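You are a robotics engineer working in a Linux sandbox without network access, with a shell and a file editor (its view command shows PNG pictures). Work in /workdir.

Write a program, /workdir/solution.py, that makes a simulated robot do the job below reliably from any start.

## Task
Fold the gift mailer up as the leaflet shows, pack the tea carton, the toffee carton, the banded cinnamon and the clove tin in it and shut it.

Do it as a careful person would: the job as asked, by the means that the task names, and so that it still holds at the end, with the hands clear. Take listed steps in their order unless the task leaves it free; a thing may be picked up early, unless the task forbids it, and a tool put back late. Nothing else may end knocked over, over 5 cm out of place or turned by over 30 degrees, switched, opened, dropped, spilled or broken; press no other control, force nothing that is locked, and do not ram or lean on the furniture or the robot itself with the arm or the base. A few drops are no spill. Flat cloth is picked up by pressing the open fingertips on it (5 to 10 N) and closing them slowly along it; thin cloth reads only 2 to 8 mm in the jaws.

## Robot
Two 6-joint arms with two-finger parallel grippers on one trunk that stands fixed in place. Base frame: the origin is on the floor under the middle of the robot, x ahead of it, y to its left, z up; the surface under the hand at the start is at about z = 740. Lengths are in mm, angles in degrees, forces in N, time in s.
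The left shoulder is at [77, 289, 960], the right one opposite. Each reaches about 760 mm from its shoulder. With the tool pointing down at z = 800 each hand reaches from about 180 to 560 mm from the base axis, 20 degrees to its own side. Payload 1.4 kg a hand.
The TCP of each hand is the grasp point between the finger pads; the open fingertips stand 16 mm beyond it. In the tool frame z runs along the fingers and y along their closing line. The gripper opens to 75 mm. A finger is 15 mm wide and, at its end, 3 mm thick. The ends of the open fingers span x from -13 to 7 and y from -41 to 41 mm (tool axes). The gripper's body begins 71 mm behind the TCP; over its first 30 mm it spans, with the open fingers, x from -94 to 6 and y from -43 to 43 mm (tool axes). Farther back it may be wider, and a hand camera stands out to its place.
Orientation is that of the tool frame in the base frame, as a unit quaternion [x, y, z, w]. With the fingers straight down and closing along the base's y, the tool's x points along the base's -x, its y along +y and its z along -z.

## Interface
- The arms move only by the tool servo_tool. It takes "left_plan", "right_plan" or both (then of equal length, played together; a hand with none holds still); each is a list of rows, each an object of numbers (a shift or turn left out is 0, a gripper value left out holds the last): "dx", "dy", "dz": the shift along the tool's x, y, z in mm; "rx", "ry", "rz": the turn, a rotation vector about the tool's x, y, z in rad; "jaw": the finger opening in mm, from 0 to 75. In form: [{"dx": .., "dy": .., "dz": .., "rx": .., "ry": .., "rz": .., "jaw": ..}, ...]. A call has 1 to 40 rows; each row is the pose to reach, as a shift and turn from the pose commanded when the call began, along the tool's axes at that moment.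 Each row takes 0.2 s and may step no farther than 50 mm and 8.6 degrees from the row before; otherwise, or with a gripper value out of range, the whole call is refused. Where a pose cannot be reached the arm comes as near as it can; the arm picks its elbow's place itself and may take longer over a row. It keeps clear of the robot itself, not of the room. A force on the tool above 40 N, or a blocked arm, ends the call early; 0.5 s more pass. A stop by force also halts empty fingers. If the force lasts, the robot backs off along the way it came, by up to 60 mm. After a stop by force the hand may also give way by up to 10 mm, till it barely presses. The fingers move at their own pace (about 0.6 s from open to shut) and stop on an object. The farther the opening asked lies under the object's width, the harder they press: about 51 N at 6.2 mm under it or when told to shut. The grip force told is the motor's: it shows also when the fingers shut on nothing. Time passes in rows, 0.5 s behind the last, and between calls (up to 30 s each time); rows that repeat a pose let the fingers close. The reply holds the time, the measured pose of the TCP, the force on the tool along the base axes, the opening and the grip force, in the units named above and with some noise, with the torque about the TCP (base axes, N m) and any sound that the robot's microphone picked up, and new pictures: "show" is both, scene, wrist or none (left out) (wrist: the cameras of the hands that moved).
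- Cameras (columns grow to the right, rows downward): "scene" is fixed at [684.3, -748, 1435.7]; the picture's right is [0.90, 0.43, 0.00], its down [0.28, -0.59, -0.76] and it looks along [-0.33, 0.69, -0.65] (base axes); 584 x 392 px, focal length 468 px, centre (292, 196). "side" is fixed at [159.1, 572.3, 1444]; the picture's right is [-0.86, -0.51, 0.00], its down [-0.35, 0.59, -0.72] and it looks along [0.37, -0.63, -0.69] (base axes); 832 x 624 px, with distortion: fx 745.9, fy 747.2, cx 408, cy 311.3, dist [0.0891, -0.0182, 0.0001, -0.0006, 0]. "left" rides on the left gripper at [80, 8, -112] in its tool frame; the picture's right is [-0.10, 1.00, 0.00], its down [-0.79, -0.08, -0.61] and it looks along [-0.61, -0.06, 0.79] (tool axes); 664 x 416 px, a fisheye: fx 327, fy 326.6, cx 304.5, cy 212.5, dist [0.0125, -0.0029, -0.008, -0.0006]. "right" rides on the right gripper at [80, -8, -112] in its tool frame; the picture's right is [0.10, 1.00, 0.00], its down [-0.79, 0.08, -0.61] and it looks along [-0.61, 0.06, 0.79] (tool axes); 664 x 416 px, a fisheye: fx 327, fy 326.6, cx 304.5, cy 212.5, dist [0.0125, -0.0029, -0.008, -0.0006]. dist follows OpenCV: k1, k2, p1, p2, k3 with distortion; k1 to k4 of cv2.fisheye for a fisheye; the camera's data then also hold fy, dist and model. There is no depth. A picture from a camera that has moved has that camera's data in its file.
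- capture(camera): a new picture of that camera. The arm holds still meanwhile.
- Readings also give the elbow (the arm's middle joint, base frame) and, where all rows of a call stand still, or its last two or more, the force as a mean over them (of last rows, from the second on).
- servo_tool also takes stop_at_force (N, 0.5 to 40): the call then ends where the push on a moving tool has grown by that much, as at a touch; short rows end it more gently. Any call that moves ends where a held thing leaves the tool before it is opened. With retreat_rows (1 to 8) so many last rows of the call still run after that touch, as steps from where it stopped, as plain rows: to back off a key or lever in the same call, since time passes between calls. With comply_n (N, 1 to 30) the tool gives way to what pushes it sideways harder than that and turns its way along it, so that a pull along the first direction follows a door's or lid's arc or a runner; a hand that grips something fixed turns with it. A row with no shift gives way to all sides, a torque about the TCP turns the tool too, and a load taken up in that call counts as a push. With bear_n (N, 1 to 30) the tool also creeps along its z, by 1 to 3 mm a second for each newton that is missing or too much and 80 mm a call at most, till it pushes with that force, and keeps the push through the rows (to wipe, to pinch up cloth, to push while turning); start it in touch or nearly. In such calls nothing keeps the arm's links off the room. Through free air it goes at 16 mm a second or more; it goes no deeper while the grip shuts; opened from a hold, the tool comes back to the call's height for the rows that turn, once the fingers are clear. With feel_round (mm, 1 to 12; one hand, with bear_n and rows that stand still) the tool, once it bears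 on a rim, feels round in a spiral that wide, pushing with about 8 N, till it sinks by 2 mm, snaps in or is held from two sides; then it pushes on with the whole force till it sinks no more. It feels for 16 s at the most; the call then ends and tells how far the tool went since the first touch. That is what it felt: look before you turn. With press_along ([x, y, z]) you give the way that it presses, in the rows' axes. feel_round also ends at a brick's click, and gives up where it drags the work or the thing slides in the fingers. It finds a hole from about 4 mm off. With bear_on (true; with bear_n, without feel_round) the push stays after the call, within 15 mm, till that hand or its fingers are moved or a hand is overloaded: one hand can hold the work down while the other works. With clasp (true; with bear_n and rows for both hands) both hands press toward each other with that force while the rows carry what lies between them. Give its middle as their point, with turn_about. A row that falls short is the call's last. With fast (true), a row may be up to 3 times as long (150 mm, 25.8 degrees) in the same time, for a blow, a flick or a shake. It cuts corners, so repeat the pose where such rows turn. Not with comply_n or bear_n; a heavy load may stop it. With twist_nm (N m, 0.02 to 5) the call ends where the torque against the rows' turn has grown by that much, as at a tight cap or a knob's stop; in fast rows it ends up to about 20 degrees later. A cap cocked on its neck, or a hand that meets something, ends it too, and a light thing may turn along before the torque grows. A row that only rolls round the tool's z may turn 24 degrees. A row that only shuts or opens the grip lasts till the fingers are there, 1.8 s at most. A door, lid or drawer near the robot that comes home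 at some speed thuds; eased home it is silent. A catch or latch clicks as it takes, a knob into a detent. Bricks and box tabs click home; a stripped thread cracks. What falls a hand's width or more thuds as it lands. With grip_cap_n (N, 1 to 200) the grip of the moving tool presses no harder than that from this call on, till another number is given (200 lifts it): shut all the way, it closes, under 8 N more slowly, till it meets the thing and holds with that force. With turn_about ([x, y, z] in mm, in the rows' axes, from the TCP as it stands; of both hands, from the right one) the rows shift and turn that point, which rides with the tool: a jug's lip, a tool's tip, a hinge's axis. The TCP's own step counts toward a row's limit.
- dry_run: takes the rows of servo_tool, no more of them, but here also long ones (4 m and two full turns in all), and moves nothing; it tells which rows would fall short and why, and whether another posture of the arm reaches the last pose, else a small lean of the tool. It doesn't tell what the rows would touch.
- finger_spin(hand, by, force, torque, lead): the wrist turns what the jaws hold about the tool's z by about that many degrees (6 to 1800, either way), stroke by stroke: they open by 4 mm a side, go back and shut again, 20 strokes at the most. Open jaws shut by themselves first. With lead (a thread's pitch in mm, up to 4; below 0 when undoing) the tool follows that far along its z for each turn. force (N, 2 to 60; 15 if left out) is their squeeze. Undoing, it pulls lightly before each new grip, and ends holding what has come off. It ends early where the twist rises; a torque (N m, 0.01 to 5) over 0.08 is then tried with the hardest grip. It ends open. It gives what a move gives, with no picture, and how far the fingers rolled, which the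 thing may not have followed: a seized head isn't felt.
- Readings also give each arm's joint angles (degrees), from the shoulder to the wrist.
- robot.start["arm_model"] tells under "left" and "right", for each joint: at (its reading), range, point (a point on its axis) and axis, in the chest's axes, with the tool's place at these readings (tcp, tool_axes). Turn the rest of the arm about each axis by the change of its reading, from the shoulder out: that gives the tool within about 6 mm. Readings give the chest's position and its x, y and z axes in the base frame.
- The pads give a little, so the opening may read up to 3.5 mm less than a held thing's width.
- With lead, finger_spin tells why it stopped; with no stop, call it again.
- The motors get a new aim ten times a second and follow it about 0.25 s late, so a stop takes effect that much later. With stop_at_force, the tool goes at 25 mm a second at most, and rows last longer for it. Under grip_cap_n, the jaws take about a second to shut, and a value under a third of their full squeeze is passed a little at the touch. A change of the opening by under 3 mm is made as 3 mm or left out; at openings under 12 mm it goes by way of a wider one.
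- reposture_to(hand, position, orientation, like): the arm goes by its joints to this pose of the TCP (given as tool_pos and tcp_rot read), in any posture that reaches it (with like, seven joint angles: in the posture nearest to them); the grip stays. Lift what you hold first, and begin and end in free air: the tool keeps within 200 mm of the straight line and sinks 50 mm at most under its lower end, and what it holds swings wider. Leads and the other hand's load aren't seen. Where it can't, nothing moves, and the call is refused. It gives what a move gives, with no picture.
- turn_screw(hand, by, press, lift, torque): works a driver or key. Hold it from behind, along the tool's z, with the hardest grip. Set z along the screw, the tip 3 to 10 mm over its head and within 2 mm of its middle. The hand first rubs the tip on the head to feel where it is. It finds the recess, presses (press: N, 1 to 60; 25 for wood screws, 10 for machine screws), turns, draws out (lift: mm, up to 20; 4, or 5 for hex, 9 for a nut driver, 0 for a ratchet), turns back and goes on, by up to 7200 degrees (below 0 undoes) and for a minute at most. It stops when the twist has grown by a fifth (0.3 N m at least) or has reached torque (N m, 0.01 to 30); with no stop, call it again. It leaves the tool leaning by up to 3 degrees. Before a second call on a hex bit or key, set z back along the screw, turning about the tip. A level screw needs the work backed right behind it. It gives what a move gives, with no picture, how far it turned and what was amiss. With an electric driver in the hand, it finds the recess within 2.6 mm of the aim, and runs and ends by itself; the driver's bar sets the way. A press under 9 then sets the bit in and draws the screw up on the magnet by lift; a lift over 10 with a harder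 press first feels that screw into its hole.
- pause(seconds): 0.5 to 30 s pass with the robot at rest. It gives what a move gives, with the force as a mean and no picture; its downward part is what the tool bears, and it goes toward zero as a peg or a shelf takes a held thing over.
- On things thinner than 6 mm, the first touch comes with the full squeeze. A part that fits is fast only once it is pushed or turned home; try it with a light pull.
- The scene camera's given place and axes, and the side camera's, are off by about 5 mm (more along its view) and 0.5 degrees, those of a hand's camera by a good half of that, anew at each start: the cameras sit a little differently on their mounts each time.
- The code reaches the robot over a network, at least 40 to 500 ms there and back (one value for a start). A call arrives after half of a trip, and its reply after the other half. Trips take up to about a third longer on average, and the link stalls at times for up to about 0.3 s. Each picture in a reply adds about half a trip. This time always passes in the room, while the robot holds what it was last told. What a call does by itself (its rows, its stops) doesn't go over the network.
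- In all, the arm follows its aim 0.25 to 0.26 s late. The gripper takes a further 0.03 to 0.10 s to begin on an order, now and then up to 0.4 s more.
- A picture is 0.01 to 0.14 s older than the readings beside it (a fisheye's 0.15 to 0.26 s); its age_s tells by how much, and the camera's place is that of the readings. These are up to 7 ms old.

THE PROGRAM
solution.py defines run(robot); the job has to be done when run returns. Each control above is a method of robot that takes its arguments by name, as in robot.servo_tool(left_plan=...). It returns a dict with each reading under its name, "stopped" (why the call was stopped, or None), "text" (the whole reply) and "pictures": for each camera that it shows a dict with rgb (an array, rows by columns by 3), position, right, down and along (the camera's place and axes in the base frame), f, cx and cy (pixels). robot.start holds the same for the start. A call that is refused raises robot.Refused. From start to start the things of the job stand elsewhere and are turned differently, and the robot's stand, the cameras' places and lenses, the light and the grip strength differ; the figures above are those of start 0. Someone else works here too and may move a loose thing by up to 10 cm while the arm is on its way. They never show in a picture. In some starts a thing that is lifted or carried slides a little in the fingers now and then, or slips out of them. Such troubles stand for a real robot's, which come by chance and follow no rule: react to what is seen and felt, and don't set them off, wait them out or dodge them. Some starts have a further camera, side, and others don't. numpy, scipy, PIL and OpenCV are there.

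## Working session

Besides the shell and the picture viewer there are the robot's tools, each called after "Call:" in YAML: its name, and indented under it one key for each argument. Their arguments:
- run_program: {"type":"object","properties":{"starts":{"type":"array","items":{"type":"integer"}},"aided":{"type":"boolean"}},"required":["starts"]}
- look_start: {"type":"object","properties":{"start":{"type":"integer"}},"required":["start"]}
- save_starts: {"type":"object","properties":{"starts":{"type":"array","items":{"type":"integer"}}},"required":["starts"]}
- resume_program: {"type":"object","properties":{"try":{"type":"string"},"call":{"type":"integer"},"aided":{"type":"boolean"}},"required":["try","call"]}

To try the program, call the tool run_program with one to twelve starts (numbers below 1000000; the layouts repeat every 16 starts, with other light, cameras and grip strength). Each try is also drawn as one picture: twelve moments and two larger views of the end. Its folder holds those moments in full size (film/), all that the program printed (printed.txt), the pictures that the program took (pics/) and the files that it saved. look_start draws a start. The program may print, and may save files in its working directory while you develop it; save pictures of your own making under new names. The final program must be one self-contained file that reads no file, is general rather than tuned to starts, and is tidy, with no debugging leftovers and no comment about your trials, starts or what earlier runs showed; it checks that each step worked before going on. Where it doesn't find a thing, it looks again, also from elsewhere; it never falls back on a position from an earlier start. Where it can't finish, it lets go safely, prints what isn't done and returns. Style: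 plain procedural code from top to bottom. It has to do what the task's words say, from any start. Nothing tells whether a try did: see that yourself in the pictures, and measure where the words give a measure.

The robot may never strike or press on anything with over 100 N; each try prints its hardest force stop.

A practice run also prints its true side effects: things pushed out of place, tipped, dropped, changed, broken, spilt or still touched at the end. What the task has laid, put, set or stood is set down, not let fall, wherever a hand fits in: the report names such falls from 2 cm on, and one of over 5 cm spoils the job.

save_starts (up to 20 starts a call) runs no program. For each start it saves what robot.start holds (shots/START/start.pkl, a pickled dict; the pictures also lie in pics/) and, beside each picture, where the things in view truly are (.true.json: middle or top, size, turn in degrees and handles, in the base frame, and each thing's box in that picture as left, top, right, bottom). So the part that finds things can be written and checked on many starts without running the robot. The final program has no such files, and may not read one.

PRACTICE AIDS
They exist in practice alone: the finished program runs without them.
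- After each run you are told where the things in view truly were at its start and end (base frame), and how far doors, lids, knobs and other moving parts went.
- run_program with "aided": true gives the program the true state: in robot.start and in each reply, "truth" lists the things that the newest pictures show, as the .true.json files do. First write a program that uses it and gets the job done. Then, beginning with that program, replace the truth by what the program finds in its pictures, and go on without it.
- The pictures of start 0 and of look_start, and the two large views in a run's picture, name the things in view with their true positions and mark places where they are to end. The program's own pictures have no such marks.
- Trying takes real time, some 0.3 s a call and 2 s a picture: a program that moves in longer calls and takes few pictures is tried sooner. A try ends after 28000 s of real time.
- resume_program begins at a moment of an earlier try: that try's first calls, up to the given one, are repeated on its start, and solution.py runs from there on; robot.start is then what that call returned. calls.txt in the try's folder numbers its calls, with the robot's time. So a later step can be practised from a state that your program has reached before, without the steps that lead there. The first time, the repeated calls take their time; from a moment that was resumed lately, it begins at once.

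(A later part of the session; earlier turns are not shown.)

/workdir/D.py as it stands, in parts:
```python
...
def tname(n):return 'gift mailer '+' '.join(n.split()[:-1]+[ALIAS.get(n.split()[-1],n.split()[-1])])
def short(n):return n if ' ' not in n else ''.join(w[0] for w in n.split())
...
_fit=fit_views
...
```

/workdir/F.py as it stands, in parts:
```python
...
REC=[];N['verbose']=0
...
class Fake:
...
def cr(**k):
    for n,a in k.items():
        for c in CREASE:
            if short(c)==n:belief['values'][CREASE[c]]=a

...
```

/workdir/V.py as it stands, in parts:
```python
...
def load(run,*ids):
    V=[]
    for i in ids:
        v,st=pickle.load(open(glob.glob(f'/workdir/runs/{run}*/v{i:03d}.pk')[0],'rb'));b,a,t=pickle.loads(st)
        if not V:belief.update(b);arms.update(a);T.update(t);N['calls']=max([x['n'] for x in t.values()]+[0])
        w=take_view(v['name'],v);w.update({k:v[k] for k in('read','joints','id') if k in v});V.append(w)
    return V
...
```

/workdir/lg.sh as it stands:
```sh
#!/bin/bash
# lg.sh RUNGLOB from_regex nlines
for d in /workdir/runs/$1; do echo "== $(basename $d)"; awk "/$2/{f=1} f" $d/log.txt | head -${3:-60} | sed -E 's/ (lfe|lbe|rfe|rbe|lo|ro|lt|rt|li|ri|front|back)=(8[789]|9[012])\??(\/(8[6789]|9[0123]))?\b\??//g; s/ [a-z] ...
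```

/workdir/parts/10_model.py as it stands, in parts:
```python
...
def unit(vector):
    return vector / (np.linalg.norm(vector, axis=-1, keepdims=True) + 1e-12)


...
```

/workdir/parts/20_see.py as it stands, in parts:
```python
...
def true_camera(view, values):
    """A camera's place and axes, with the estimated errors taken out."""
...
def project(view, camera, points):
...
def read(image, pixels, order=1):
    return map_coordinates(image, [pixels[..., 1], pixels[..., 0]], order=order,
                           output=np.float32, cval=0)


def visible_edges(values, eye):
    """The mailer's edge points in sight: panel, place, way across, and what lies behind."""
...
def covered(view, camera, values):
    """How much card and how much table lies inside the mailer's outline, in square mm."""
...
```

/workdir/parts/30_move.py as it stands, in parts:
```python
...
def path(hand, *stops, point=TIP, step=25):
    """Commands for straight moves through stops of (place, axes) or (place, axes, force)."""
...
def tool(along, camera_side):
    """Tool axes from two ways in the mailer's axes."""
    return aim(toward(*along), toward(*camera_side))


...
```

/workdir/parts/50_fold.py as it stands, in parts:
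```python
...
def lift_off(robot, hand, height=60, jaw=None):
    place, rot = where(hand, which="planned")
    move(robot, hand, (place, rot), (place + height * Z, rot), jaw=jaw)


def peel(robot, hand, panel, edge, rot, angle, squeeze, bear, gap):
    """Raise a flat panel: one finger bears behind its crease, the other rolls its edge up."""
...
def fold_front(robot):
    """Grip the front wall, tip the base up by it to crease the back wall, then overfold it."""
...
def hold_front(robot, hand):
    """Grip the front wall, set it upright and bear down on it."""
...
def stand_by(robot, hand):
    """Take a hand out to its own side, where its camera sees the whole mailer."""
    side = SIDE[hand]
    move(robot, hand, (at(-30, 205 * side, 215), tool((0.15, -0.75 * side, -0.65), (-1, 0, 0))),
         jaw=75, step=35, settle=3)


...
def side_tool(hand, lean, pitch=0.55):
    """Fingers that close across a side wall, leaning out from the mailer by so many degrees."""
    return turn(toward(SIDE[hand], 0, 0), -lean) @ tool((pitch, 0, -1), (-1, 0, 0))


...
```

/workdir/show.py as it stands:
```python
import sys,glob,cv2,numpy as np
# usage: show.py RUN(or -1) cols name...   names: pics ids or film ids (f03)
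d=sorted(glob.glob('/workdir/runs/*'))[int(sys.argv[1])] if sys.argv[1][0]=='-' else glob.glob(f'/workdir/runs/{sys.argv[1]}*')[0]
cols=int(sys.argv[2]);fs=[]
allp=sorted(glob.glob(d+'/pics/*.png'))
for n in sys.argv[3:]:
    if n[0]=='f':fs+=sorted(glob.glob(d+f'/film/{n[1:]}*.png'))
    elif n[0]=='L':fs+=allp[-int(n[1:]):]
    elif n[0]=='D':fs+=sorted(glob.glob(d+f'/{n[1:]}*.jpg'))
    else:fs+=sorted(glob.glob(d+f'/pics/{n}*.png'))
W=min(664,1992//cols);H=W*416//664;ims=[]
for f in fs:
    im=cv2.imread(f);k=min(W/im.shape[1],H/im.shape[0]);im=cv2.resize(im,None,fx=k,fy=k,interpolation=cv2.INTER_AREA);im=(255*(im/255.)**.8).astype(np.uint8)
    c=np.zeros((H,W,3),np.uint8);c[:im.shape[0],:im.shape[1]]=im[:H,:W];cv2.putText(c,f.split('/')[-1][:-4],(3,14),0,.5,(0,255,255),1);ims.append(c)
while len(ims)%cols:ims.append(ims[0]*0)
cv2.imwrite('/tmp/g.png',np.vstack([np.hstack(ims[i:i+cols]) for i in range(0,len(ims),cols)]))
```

```bash
cd /workdir; ./lg.sh 074_start3 "SAVED clear" 28 180;  ./lg.sh 074_start6 "SAVED clear" 80 260 | grep -v "^f .*sc\|^f [0-9]*[lr][ei] [0-9]* 0.[0-9]* mis 0.00. \[[^]]*\]\[[^]]*\]$"
```

```text
== 074_start3
SAVED clear_table call 46 t 97.7 [444 -171 -66][ 445.6 -172.2 -65.8]
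f 7ri 311 0.2 mis 0.003 [444 -171 -66][ 445.9 -173.3 -65.9]
(dragged, 12, ([-187.5, 69.6, 2.8])) r [-186.1 69.4 0.8] F [ -5.5 1.3 -10.4] w 75.0 [413 -7 -66]
f 8le, 9ri, 10sc 1847 0.22 mis 0.001 [412 -5 -66][414.7 -5. -65.6]
f 11ri 292 0.18 mis 0.002 [412 -5 -66][414.9 -5.3 -65.7]
(dragged, 12, ([ 2.7, 23.6, 2.8])) r [ 1.5 26.7 1.3] F [ -5.2 2.2 -10.5] w 75.0 [413 28 -64]
f 12le, 13ri, 14sc 1824 0.21 mis 0.001 [413 28 -64][415.6 28.5 -63.7]
f 15ri 241 0.17 mis 0.002 [413 28 -64][416.2 28.4 -63.7]
(swing, left, ([-36.8, 241.5, 0. ]), 64, np.float64(4.3)) l [-200.8 51.7 4.1] F [-1.8 -3.7 -0.7] w 0.0 [414 29 -64]
(swing, left, ([-36.8, 241.5, 0. ]), 64, np.float64(0.6)) l [-203.5 36. 3.9] F [-1.3 -3.5 -1.6] w 0.0 [414 29 -64]
f 16le, 17ri, 18sc 1836 0.22 mis 0.001 [414 30 -64][416.5 29.9 -63.7]
f 19ri 238 0.16 mis 0.003 [414 30 -64][417.3 29.6 -63.7]
(swing, left, ([-36.8, 241.5, 0. ]), 64, np.float64(4.4)) l [-201.1 51.9 4.4] F [-1.5 -3.6 -1.6] w 0.0 [415 30 -64]
(swing, left, ([-36.8, 241.5, 0. ]), 64, np.float64(0.9)) l [-204.1 37.2 3.9] F [-1. -3.5 -2.1] w 0.0 [415 30 -64]
f 20le, 21ri, 22sc 1824 0.22 mis 0.001 [415 31 -64][417. 31. -63.8]
f 23ri 239 0.16 mis 0.002 [415 31 -64][417.5 30.7 -63.8]
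(swing, left, ([-36.8, 241.5, 0. ]), 64, np.float64(4.2)) l [-200.9 51.3 4. ] F [-1.4 -3.2 -2.5] w 0.0 [415 31 -64]
(swing, left, ([-36.8, 241.5, 0. ]), 64, np.float64(0.7)) l [-204.2 36. 3.8] F [-1.5 -3.7 -0.6] w 0.0 [415 31 -64]
f 24le, 25ri, 26sc 1844 0.22 mis 0.001 [416 32 -64][417.6 32.2 -63.8]
f 27ri 241 0.16 mis 0.002 [416 32 -64][418.3 32.1 -63.8]
(swing, left, ([-36.8, 241.5, 0. ]), 64, np.float64(4.5)) l [-199.5 52. 4.1] F [-1.7 -3.8 -0.8] w 0.0 [416 32 -64]
(swing, left, ([-36.8, 241.5, 0. ]), 64, np.float64(0.9)) l [-202.7 36.5 4.1] F [-1.3 -3.6 -1.7] w 0.0 [416 32 -64]
f 28le, 29ri, 30sc 1835 0.21 mis 0.001 [416 33 -64][417.9 32.8 -63.8]
f 31ri 241 0.16 mis 0.002 [416 33 -64][418.5 32.7 -63.8]
(swing, left, ([-36.8, 241.5, 0. ]), 64, np.float64(4.8)) l [-200.2 53.4 4.4] F [-1.8 -4. -0.5] w 0.0 [416 33 -64]
(swing, left, ([-36.8, 241.5, 0. ]), 64, np.float64(1.0)) l [-203.1 37.1 4.1] F [-1.3 -3.8 -1.4] w 0.0 [416 33 -64]
(swing, left, ([-36.8, 241.5, 0. ]), 64, np.float64(-0.0)) l [-204.2 32.7 3.9] F [-1.1 -3.7 -1.6] w 0.0 [416 33 -64]
f 32le, 33ri, 34sc 1818 0.23 mis 0.001 [417 33 -64][418.3 33.8 -63.8]
== 074_start6
SAVED clear_table call 52 t 111.8 [573 -241 -164][ 573.6 -243.6 -164.5]
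(dragged, 12, ([ 77. , -312.5, 2.8])) r [ 77.1 -314. 4.1] F [ 0.4 -5.8 -12.8] w 75.0 [479 -16 -167]
(swing, left, ([-124.2, -77.5, 0. ]), 84, np.float64(9.9)) l [ 74.6 -195.6 4.2] F [ 7.1 3.9 -2.1] w 0.0 [432 8 -110]
(swing, left, ([-124.2, -77.5, 0. ]), 84, np.float64(3.9)) l [ 97.5 -199.6 3.6] F [ 5.1 5.7 -6.9] w 0.0 [431 7 -108]
(swing, left, ([-124.2, -77.5, 0. ]), 84, np.float64(1.6)) l [ 104.9 -196.3 4.4] F [ 5.3 5.9 -7.4] w 0.0 [430 6 -106]
(swing, left, ([-124.2, -77.5, 0. ]), 84, np.float64(1.0)) l [ 107. -195.6 4.4] F [ 5.6 6.1 -7.1] w 0.0 [430 6 -105]
(dragged, 12, ([3.4, 4.4, 2.8])) r [0.9 6.9 2.3] F [ -5.6 0.3 -11.3] w 75.0 [446 42 -103]
(swing, left, ([-82.7, 157. , 0. ]), 92, np.float64(7.1)) l [-131.7 -119.3 4. ] F [ 5.5 -3.1 -4. ] w 0.0 [368 17 -29]
(swing, left, ([-82.7, 157. , 0. ]), 92, np.float64(3.2)) l [-122.1 -130. 3.9] F [ 6.1 -3.6 -3.2] w 0.0 [368 12 -25]
(swing, left, ([-82.7, 157. , 0. ]), 92, np.float64(-0.1)) l [-114.1 -139.4 3.4] F [ 5.9 -3.8 -2.2] w 0.0 [368 8 -21]
(dragged, 12, ([70. , 19.5, 2.8])) r [70.8 19.5 1.5] F [ 4.3 3.7 -9.3] w 74.7 [389 16 -21]
(swing, left, ([ 56.7, 219.8, 0. ]), 21, np.float64(5.9)) l [ -1.2 216.6 4.8] F [-4.3 -1.2 -2.3] w 0.0 [380 14 -9]
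(swing, left, ([ 56.7, 219.8, 0. ]), 21, np.float64(0.9)) l [-20.2 213.5 4.1] F [-4.1 -1.7 -2. ] w 0.0 [377 13 -4]
(swing, left, ([ 56.7, 219.8, 0. ]), 4, np.float64(5.4)) l [ 60.5 220.5 4.7] F [-3.8 0. -3.3] w 0.0 [378 14 -4]
(swing, left, ([ 56.7, 219.8, 0. ]), 4, np.float64(1.2)) l [ 44.4 221.1 4.1] F [-4.2 -0.3 -2.4] w 0.0 [376 13 -2]
(swing, left, ([ 56.7, 219.8, 0. ]), 4, np.float64(0.3)) l [ 40.7 220.8 4.6] F [-4.2 -0.5 -2.5] w 0.0 [376 13 -1]
(dragged, 12, ([ 65.4, -10.4, 2.8])) l [ 65.8 -11. 1.3] F [ 4.7 -3.2 -10.7] w 75.0 [388 5 -1]
SAVED straighten call 165 t 350.2 [388 5 -1][389.6 2.1 -1.4]
f 39le, 40ri 890 0.36 mis 0.001 [388 5 -1][389.7 1.1 -1.4]
f 42le 479 0.33 mis 0.002 [386 11 0][387.7 5.6 -0.5] li=24/22
f 43ri 332 0.31 mis 0.002 [386 11 0][388. 7.5 -0.5] li=24/23
f 44ri 437 0.39 mis 0.001 [385 6 0][388.8 3.5 -0.6] li=24/23 ri=23/21
f 45ri 295 0.35 mis 0.005 [385 6 0][386.6 4.2 -0.4] li=24/23 ri=23/21
f 46ri 363 0.35 mis 0.005 [379 4 -1][379.3 2.2 -0.8] front=17/16 li=23/23 ri=23/21
SAVED raise_edges call 198 t 448.8 [379 4 -1][379.3 2.2 -0.8] front=17/16 li=23/23 ri=23/21
!! servo_tool None right hand out of reach, approached as far as the arm can: row 10 (row 10: the arm would meet the robots body; short by 5.0 mm and 0.0 degrees) | right joints allow a turn about the tools z of: [60.0, 0.0]
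TROUBLE a move ended early (out of reach)
[379 4 -1][379.3 2.2 -0.8] front=17/16 li=23/23 ri=23?/21
```

```bash
cd /workdir; python show.py 074_start7 3 L12; ls runs/074_start7/pics | tail -22 | tr '\n' ' '; ls runs/074_start7/film
```

```text
200_scene.json 200_scene.png 205_left.json 205_left.png 206_right.json 206_right.png 210_left.json 210_left.png 224_left.json 224_left.png 225_right.json 225_right.png 228_right.json 228_right.png 243_left.json 243_left.png 244_right.json 244_right.png 255_right.json 255_right.png 285_scene.json 285_scene.png 00_0s.png
01_31s.png
02_54s.png
03_99s.png
04_123s.png
05_161s.png
06_200s.png
07_289s.png
08_349s.png
09_469s.png
10_552s.png
11_606s.png
```

```bash
cd /workdir; python show.py 074_start7 3 210 224 225 228 243 244; cp /tmp/g.png /tmp/g1.png;  python - <<'EOF'
import cv2,glob,numpy as np
fs=sorted(glob.glob('/workdir/runs/074_start0/o02[12]*.jpg'))
a=np.hstack([cv2.imread(f) for f in fs]+[np.zeros((416,664,3),np.uint8)])
cv2.imwrite('/tmp/g.png',np.vstack([cv2.imread('/tmp/g1.png'),a]))
EOF
```

```text
(no output)
```

View /tmp/g.png

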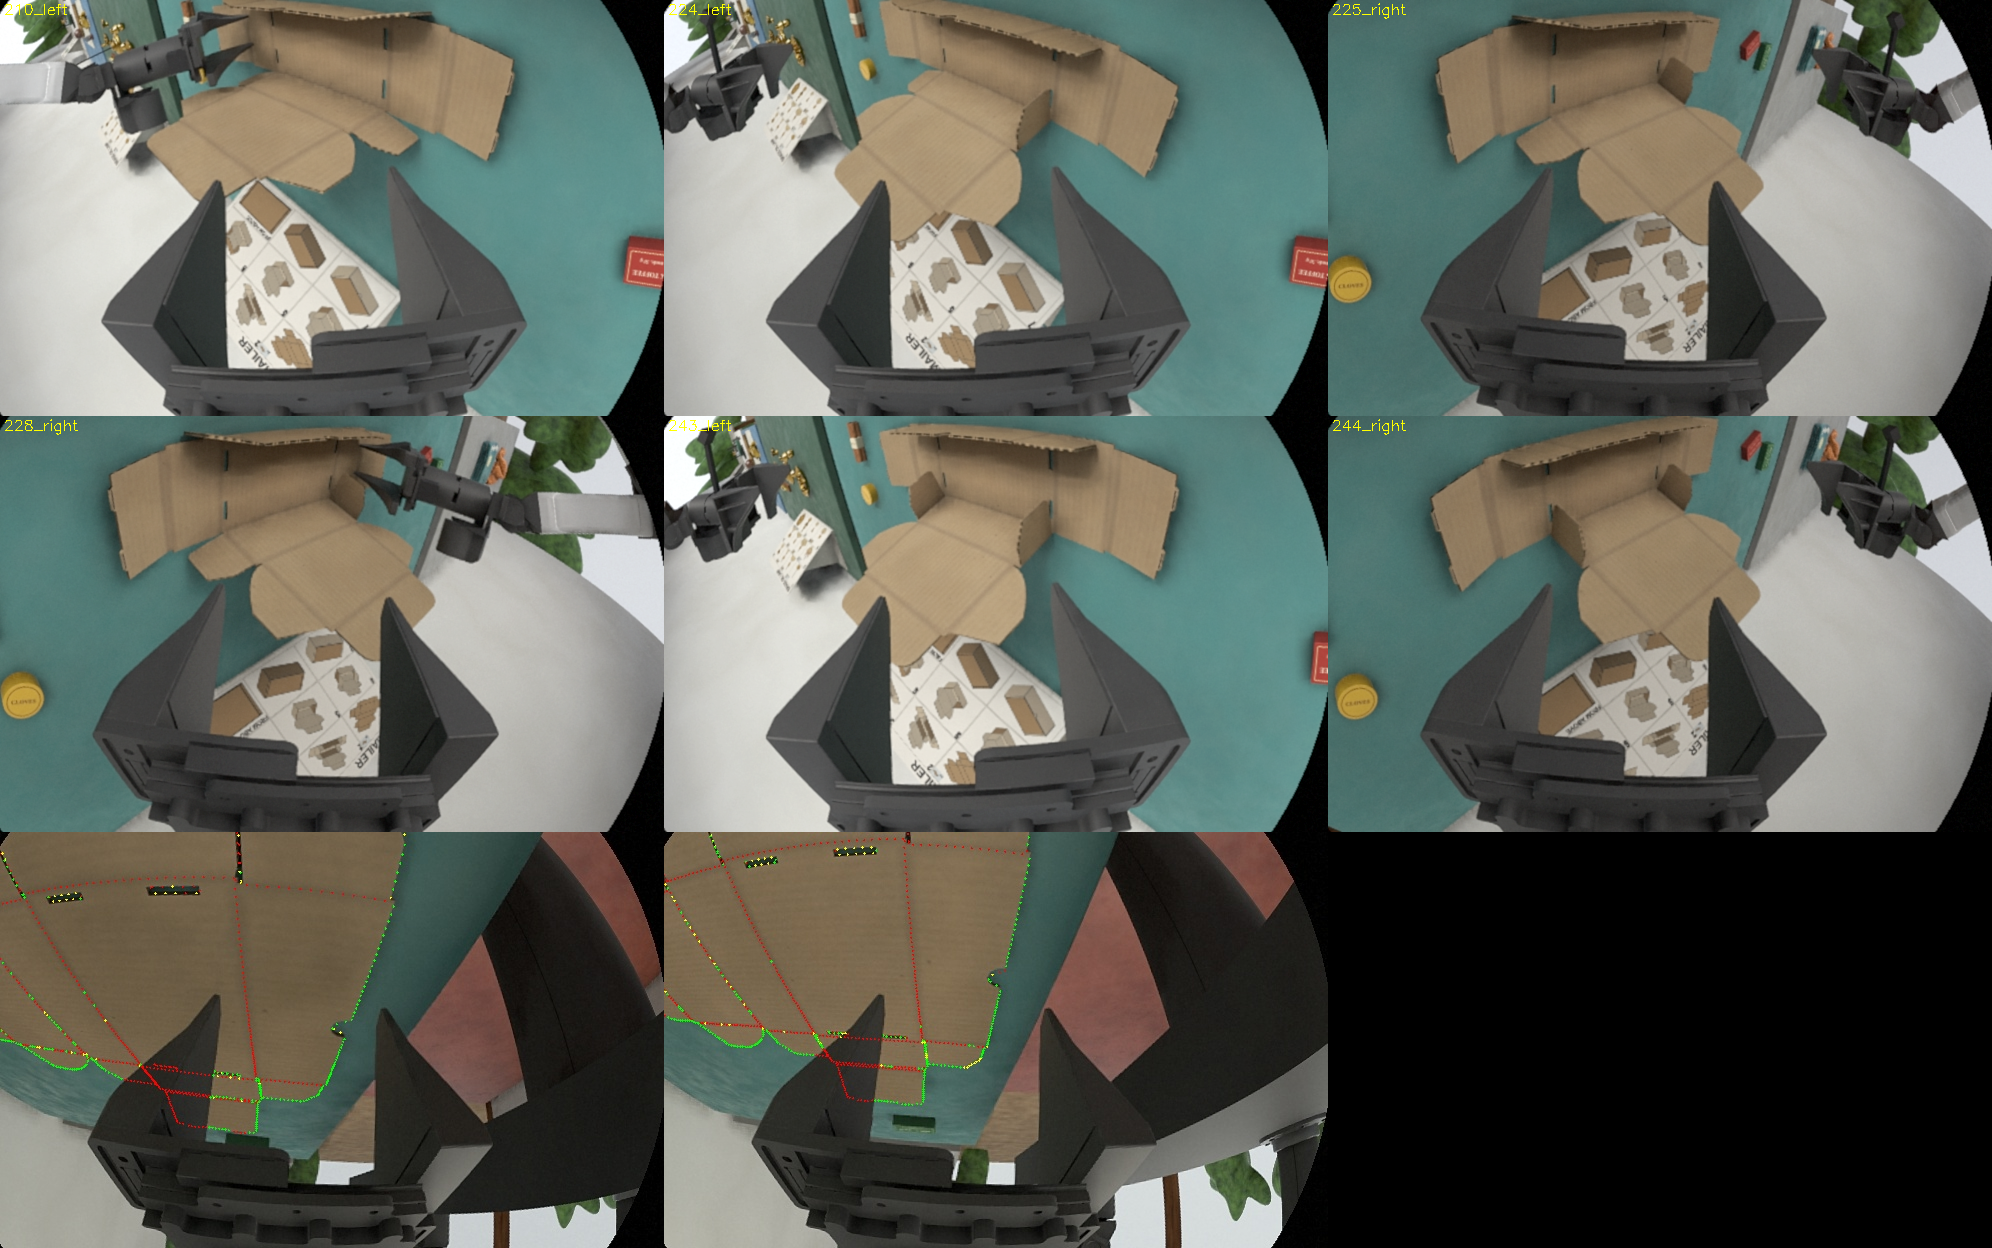

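```bash
cd /workdir; cat > /tmp/t12.py <<'EOF'
import sys;sys.path.insert(0,'/workdir')
from F import *
def pl(tag):
    R=[x for x in REC if x[0]=='right'];print(tag,' '.join(f"{x[3][-1][0]:.0f}{x[3][-1][1][0]}" for x in R if x[3][-1][0]<60), 'room',min(x[1] for x in R));REC.clear()
r=Fake(318,0,0);stand_by(r,'left');stand_by(r,'right');REC.clear()
peel(r,'right','right inner',(0,-233.7,0),side_tool('right',0,.2),52,7,20,5);pl('strip')
peel(r,'right','right inner',(0,-233.7,0),side_tool('right',0,.0),52,7,20,5);pl('strip0')
stand_by(r,'right');REC.clear()
for t in(.45,.8):
  peel(r,'right','front',(-119.2,-45,0),tool((0,t,-1),(0,-1,0)),44,10,25,5);pl('front')
cr(front=16);fold_front(r);pl('fold')
EOF
python /tmp/t12.py
```

```text
strip 58c 50c 45c 48c 52c 46c 45c 46c 43c 41c 38c 36c 34c 30c 29c 27c 25c 25c 25c 25c 25c 25c 25c 25c 27c 28c 30c 32c 34c 36c 39c 42c 45c 49c 53c 58c 59c 56c 54c 51c 50c 50c 51c 51c 51c 51c 52c 53c 54c 56c 57c 57c 58c room 24.910271145882596
strip0  room 13.47847572881227
front 58c 55c 54c 54c 55c 58c 56f 52f 47f 47f 47f 38f 34f 37f 41f 39b 37b 34b 32b 31b 25b 24b 23b 22b 21b 20b 16b 16b 16b 16b 16b 16b 20b 26b 31b 38b 46b 56b 54f 48f 43f 37f room 32.0231581325163
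front 37f 37f 36f 36f 36f 38f 38f 38f 36b 33b 31b 25b 23b 21b 21b 19a 16a 11a 11a 11a 11a 11a 11a 16a 22b 26b 32b 37b 45b 53b 57f 51f 47f 42f 36f room 21.949026173176122
fold 28f 20f 11f 3f 0f -4b -4b -7a -15a -18b -6a 3a 3a 3a 3a 3a 3a 3a 17b 27f 46f 59f 36f 21f 10b -2a -4a -7a 9b 17b 23f 30f 37f 44f 53f 51f 51f 57f room 8.336409157178508
```

```bash
cd /workdir; cat V.py; cat > /tmp/t13.py <<'EOF'
import sys;sys.path.insert(0,'/workdir')
from V import *
def support(view, values):
    camera = true_camera(view, values)
    panel, points, across, free = visible_edges(values, camera[0])
    pixels = project(view, camera, points)
    way = project(view, camera, points + across) - pixels
    lines = pixels[:, None] + np.arange(-2.5, 3)[:, None] * unit(way)[:, None]
    contrast = np.ptp(np.log(read(view["light"], lines) + 1), axis=1) + 2*np.ptp(read(view["hue"][...,0], lines), axis=1)
    shown = read(view["card"] | view["table"], lines, 0).mean(axis=1) > 0.5
    size = np.minimum(np.linalg.norm(way,axis=1),1)
    return np.sum((np.minimum(contrast / 0.2, 1) - 0.45) * shown*size)
def scan(run,ids,creases,lo=-24,hi=130):
    views=load(run,*ids);D._fit(views)
    for c in creases:
        A=np.arange(lo,hi,4);S=[];C=[]
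        for a in A:
            v=belief['values'].copy();v[CREASE[c]]=a
            S.append(sum(support(w,v) for w in views));C.append(sum(covered(w,true_camera(w,v),v)@(1,-1) for w in views)/200)
        S=np.array(S);C=np.array(C);t=T.get(tname(c),{}).get('now',np.nan);far=np.abs(A-t)>20
        print(run,ids,short(c),'true',round(t),*[f"| {n} {A[s.argmax()]} margin {s[~far].max()-s[far].max():.1f}" for n,s in(('edge',S),('sil',C),('both',S+C))])
if __name__=='__main__':
  E=['left front ear','left back ear','right front ear','right back ear']
  t0=time.time();scan('074_start7',(38,39),E);print(time.time()-t0)
  scan('074_start7',(38,),E[:2]);scan('074_start7',(41,42),E);scan('074_start2',(38,39),E);scan('074_start2',(41,),E[:2]);scan('074_start2',(42,),E[2:])
  scan('074_start2',(55,),['left wing']);scan('074_start2',(56,),['left wing']);scan('074_start2',(56,57),['left wing']);scan('074_start2',(59,),['right wing']);scan('074_start2',(61,62),['left wing','right wing','tuck']);scan('074_start2',(53,54),['left wing','right wing','tuck'])
  scan('074_start2',(63,64,65),['lid','tuck'])
  scan('074_start0',(25,26),['front']);scan('074_start0',(27,28),['back'])
EOF
python /tmp/t13.py
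```

```text
# offline re-fit of saved views
import sys,os;sys.path.insert(0,'/workdir');os.chdir('/tmp')
import D
from D import *
D.LOG=sys.stdout
def load(run,*ids):
    V=[]
    for i in ids:
        v,st=pickle.load(open(glob.glob(f'/workdir/runs/{run}*/v{i:03d}.pk')[0],'rb'));b,a,t=pickle.loads(st)
        if not V:belief.update(b);arms.update(a);T.update(t);N['calls']=max([x['n'] for x in t.values()]+[0])
        w=take_view(v['name'],v);w.update({k:v[k] for k in('read','joints','id') if k in v});V.append(w)
    return V
def sheet(V,cols=2):
    ims=[cv2.resize(overlay(v),(664,416)) if v['name'] not in SIDE else overlay(v) for v in V]
    while len(ims)%cols:ims.append(ims[0]*0)
    cv2.imwrite('/tmp/g.png',np.vstack([np.hstack(ims[i:i+cols]) for i in range(0,len(ims),cols)]))
074_start7 (38, 39) lfe true 6 | edge 0 margin 11.5 | sil 128 margin -0.0 | both 0 margin 11.4
074_start7 (38, 39) lbe true 86 | edge 88 margin 15.8 | sil 88 margin 0.7 | both 88 margin 17.2
074_start7 (38, 39) rfe true -13 | edge 12 margin -0.7 | sil -4 margin 0.2 | both 12 margin -0.7
074_start7 (38, 39) rbe true -16 | edge -16 margin 19.1 | sil -16 margin 7.2 | both -16 margin 26.3
2.6035213470458984
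074_start7 (38,) lfe true 6 | edge 4 margin 10.3 | sil 0 margin 0.0 | both 4 margin 10.3
074_start7 (38,) lbe true 86 | edge 88 margin 7.2 | sil 56 margin 0.0 | both 88 margin 7.6
074_start7 (41, 42) lfe true 2 | edge 4 margin 20.9 | sil 0 margin 0.0 | both 4 margin 20.9
074_start7 (41, 42) lbe true 86 | edge 88 margin 23.1 | sil 88 margin 0.8 | both 88 margin 24.4
074_start7 (41, 42) rfe true 3 | edge 12 margin 16.5 | sil 16 margin 0.0 | both 12 margin 16.5
074_start7 (41, 42) rbe true 88 | edge 88 margin 18.5 | sil 88 margin 0.7 | both 88 margin 19.3
074_start2 (38, 39) lfe true 92 | edge 100 margin 8.2 | sil 0 margin 0.0 | both 100 margin 8.6
074_start2 (38, 39) lbe true 87 | edge 88 margin 11.5 | sil 88 margin 0.7 | both 88 margin 12.4
074_start2 (38, 39) rfe true -13 | edge -4 margin 8.2 | sil -16 margin 1.0 | both -4 margin 8.1
074_start2 (38, 39) rbe true -21 | edge -16 margin 15.6 | sil -20 margin 5.9 | both -20 margin 21.3
074_start2 (41,) lfe true 92 | edge -8 margin -0.1 | sil 0 margin 0.0 | both 96 margin 0.1
074_start2 (41,) lbe true 86 | edge 88 margin 7.2 | sil 52 margin 0.0 | both 88 margin 7.2
074_start2 (42,) rfe true 93 | edge -8 margin -2.0 | sil 0 margin 0.0 | both -8 margin -1.6
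074_start2 (42,) rbe true 89 | edge 92 margin 5.8 | sil 52 margin 0.0 | both 92 margin 5.8
074_start2 (55,) lw true 0 | edge -4 margin 12.5 | sil 0 margin 5.0 | both -4 margin 19.1
074_start2 (56,) lw true 93 | edge 44 margin -3.7 | sil 44 margin -0.0 | both 44 margin -3.7
074_start2 (56, 57) lw true 93 | edge 96 margin 0.4 | sil 44 margin -0.0 | both 96 margin 1.2
074_start2 (59,) rw true 92 | edge 88 margin 12.3 | sil 44 margin 0.0 | both 88 margin 12.3
074_start2 (61, 62) lw true 93 | edge 96 margin 9.1 | sil 96 margin 1.0 | both 96 margin 12.6
074_start2 (61, 62) rw true 92 | edge 92 margin 9.6 | sil 88 margin 0.6 | both 92 margin 12.9
074_start2 (61, 62) tuck true 41 | edge 44 margin 38.0 | sil 40 margin 9.4 | both 44 margin 40.6
074_start2 (53, 54) lw true 0 | edge 4 margin 17.5 | sil 0 margin 9.5 | both 4 margin 27.4
074_start2 (53, 54) rw true 0 | edge -4 margin 21.7 | sil 0 margin 10.5 | both -4 margin 32.2
074_start2 (53, 54) tuck true 0 | edge 8 margin 32.6 | sil 0 margin 6.4 | both 8 margin 45.2
074_start2 (63, 64, 65) lid true 91 | edge 92 margin 58.4 | sil 88 margin 0.3 | both 92 margin 61.5
074_start2 (63, 64, 65) tuck true 89 | edge 104 margin 13.0 | sil 84 margin 0.1 | both 104 margin 13.0
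074_start0 (25, 26) front true 0 | edge 8 margin 10.8 | sil 4 margin 3.7 | both 8 margin 13.4
074_start0 (27, 28) back true 0 | edge 0 margin 58.1 | sil 0 margin 78.0 | both 0 margin 206.2
```

```bash
cd /workdir; grep -h "^('hold'\|^('front'\|^('tipped" runs/0[3-6]*/log.txt | cut -c1-70 | head -20; grep -h "mv" runs/065_start4/log.txt | cut -c1-110 | head -6; sed -n 95,108p runs/074_start0/calls.txt | cut -c1-200; cat > /tmp/t14.py <<'EOF'
import sys;sys.path.insert(0,'/workdir')
from F import *
def pl(tag):
    s=tag
    for h in SIDE:
        R=[x for x in REC if x[0]==h]
        if R:s+=f" {h[0]}: plate {min(x[3][-1][0] for x in R):.0f} room {min(x[1] for x in R):.0f} apart {min(x[4] for x in R):.0f}"
    print(s,end=' | ');REC.clear()
for x,y,yaw in((325,0,25),(325,-30,25),(335,0,35),(335,-40,35),(350,0,45),(350,-40,45),(350,0,20)):
    r=Fake(x,y,yaw);print(x,y,yaw,end=': ')
    try:
        peel(r,'right','front',(-119.2,-45,0),tool((0,.45,-1),(0,-1,0)),44,10,25,5);pl('peel')
        cr(front=16);fold_front(r);pl('fold');cr(front=88,back=22);lift_off(r,'left',100);hold_front(r,'right');pl('hold')
    except Trouble as e:print(e)
    print()
EOF
python /tmp/t14.py
```

```text
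('front', 6.6) r [-66.2 -40.1 107.8] F [ 0.1 -0.1  0.1] w 59.8 [399 -1
('front', 2.4) r [-66.3 -40.3 107.5] F [ 0.2 -0.3  0.6] w 59.5 [395 -1
('front', 2.9) r [-55.  -39.7 110.2] F [ 0.2 -0.5  0.6] w 49.8 [401 -1
('front', 2.9) r [-56.1 -40.  115.1] F [ 0.2 -0.2  0.1] w 49.8 [406 -1
('front', 2.7) r [-55.5 -40.  115.3] F [ 0.1 -0.2  0.4] w 49.6 [403 -1
('front', 2.9) r [-57.2 -40.  118. ] F [-0.3 -0.7  1.3] w 35.0 [401 -1
('front', 6.2) r [-55.8 -39.9 120. ] F [ 0.2  0.4 -0.5] w 34.9 [396 -3
('hold', 2.7) l [-57.2  49.8  41.6] F [  0.   -0.7 -14. ] w 2.7 [392 -
('hold', 2.7) l [-58.2  50.1  40.5] F [ -0.1  -0.3 -12.8] w 2.7 [392 -
   mv [ 54.7 -40.  210.9] r [ 53.7 -40.2 216.9] F [ 0.9  0.9 -3.5] w 50.0 [391 -11 3] front=90 back=90 lfe=90?
   mv [ 19.5 -40.  181.4] r [ 19.  -40.6 182.7] F [ 1.7  0.8 -0.9] w 2.2 [392 -11 3] front=90 back=89 lid=2 tu
   mv [ 29.  -40.  199.7] r [ 32.7 -40.6 201.4] F [-1.6 -0.3  0.6] w 2.2 [392 -11 3] front=90 back=90 tuck=46 
   mv [ 32.7 -40.6 201.4] r [ 33.1 -40.3 200.6] F [-0.4 -0.2  0.3] w 2.2 [392 -11 3] front=90 back=90 tuck=47 
   mv [ -5.1 -69.3 248.1] r [ -5.6 -69.2 249.2] F [ 1.3  0.7 -1. ] w 30.2 [392 -11 3] front=90 back=90 tuck=43
   mv [ -30. -205.  215.] r [ -32.2 -206.2  210.7] F [ 0.1 -0.2  0.8] w 75.0 [392 -11 3] front=90 back=90 tuck
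95 214.2 s servo_tool
96 219.3 s servo_tool
97 222.7 s servo_tool
98 223.0 s capture
99 228.2 s servo_tool
100 228.4 s capture
101 231.2 s servo_tool
102 233.6 s servo_tool
103 240.3 s servo_tool
104 244.6 s servo_tool
105 246.7 s servo_tool
106 251.9 s servo_tool
107 252.1 s capture
108 257.6 s servo_tool
325 0 25: peel r: plate 39 room 6 apart 222 | fold l: plate 91 room 23 apart 66 r: plate 15 room 3 apart 37 | hold l: plate 96 room 41 apart 43 r: plate 97 room 16 apart 66 | 
325 -30 25: peel r: plate 38 room 8 apart 254 | fold l: plate 93 room 23 apart 65 r: plate 15 room 3 apart 37 | hold l: plate 98 room 46 apart 42 r: plate 99 room 9 apart 66 | 
335 0 35: peel r: plate 55 room 3 apart 218 | fold l: plate 69 room 23 apart 67 r: plate 46 room 3 apart 37 | hold l: plate 74 room 39 apart 46 r: plate 126 room 4 apart 67 | 
335 -40 35: peel r: plate 52 room 3 apart 254 | fold l: plate 72 room 23 apart 67 r: plate 45 room 3 apart 37 | hold l: plate 77 room 46 apart 46 r: plate 131 room 4 apart 67 | 
350 0 45: peel r: plate 85 room 3 apart 218 | fold l: plate 55 room 24 apart 67 r: plate 75 room 3 apart 39 | hold l: plate 59 room 40 apart 47 r: plate 150 room 3 apart 72 | 
350 -40 45: peel r: plate 85 room 3 apart 254 | fold l: plate 59 room 24 apart 75 r: plate 61 room 3 apart 36 | hold l: plate 63 room 47 apart 56 r: plate 129 room 3 apart 65 | 
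350 0 20: peel r: plate 53 room 5 apart 232 | fold l: plate 131 room 22 apart 66 r: plate 32 room 3 apart 37 | hold l: plate 136 room 49 apart 42 r: plate 114 room 22 apart 66 | 
```

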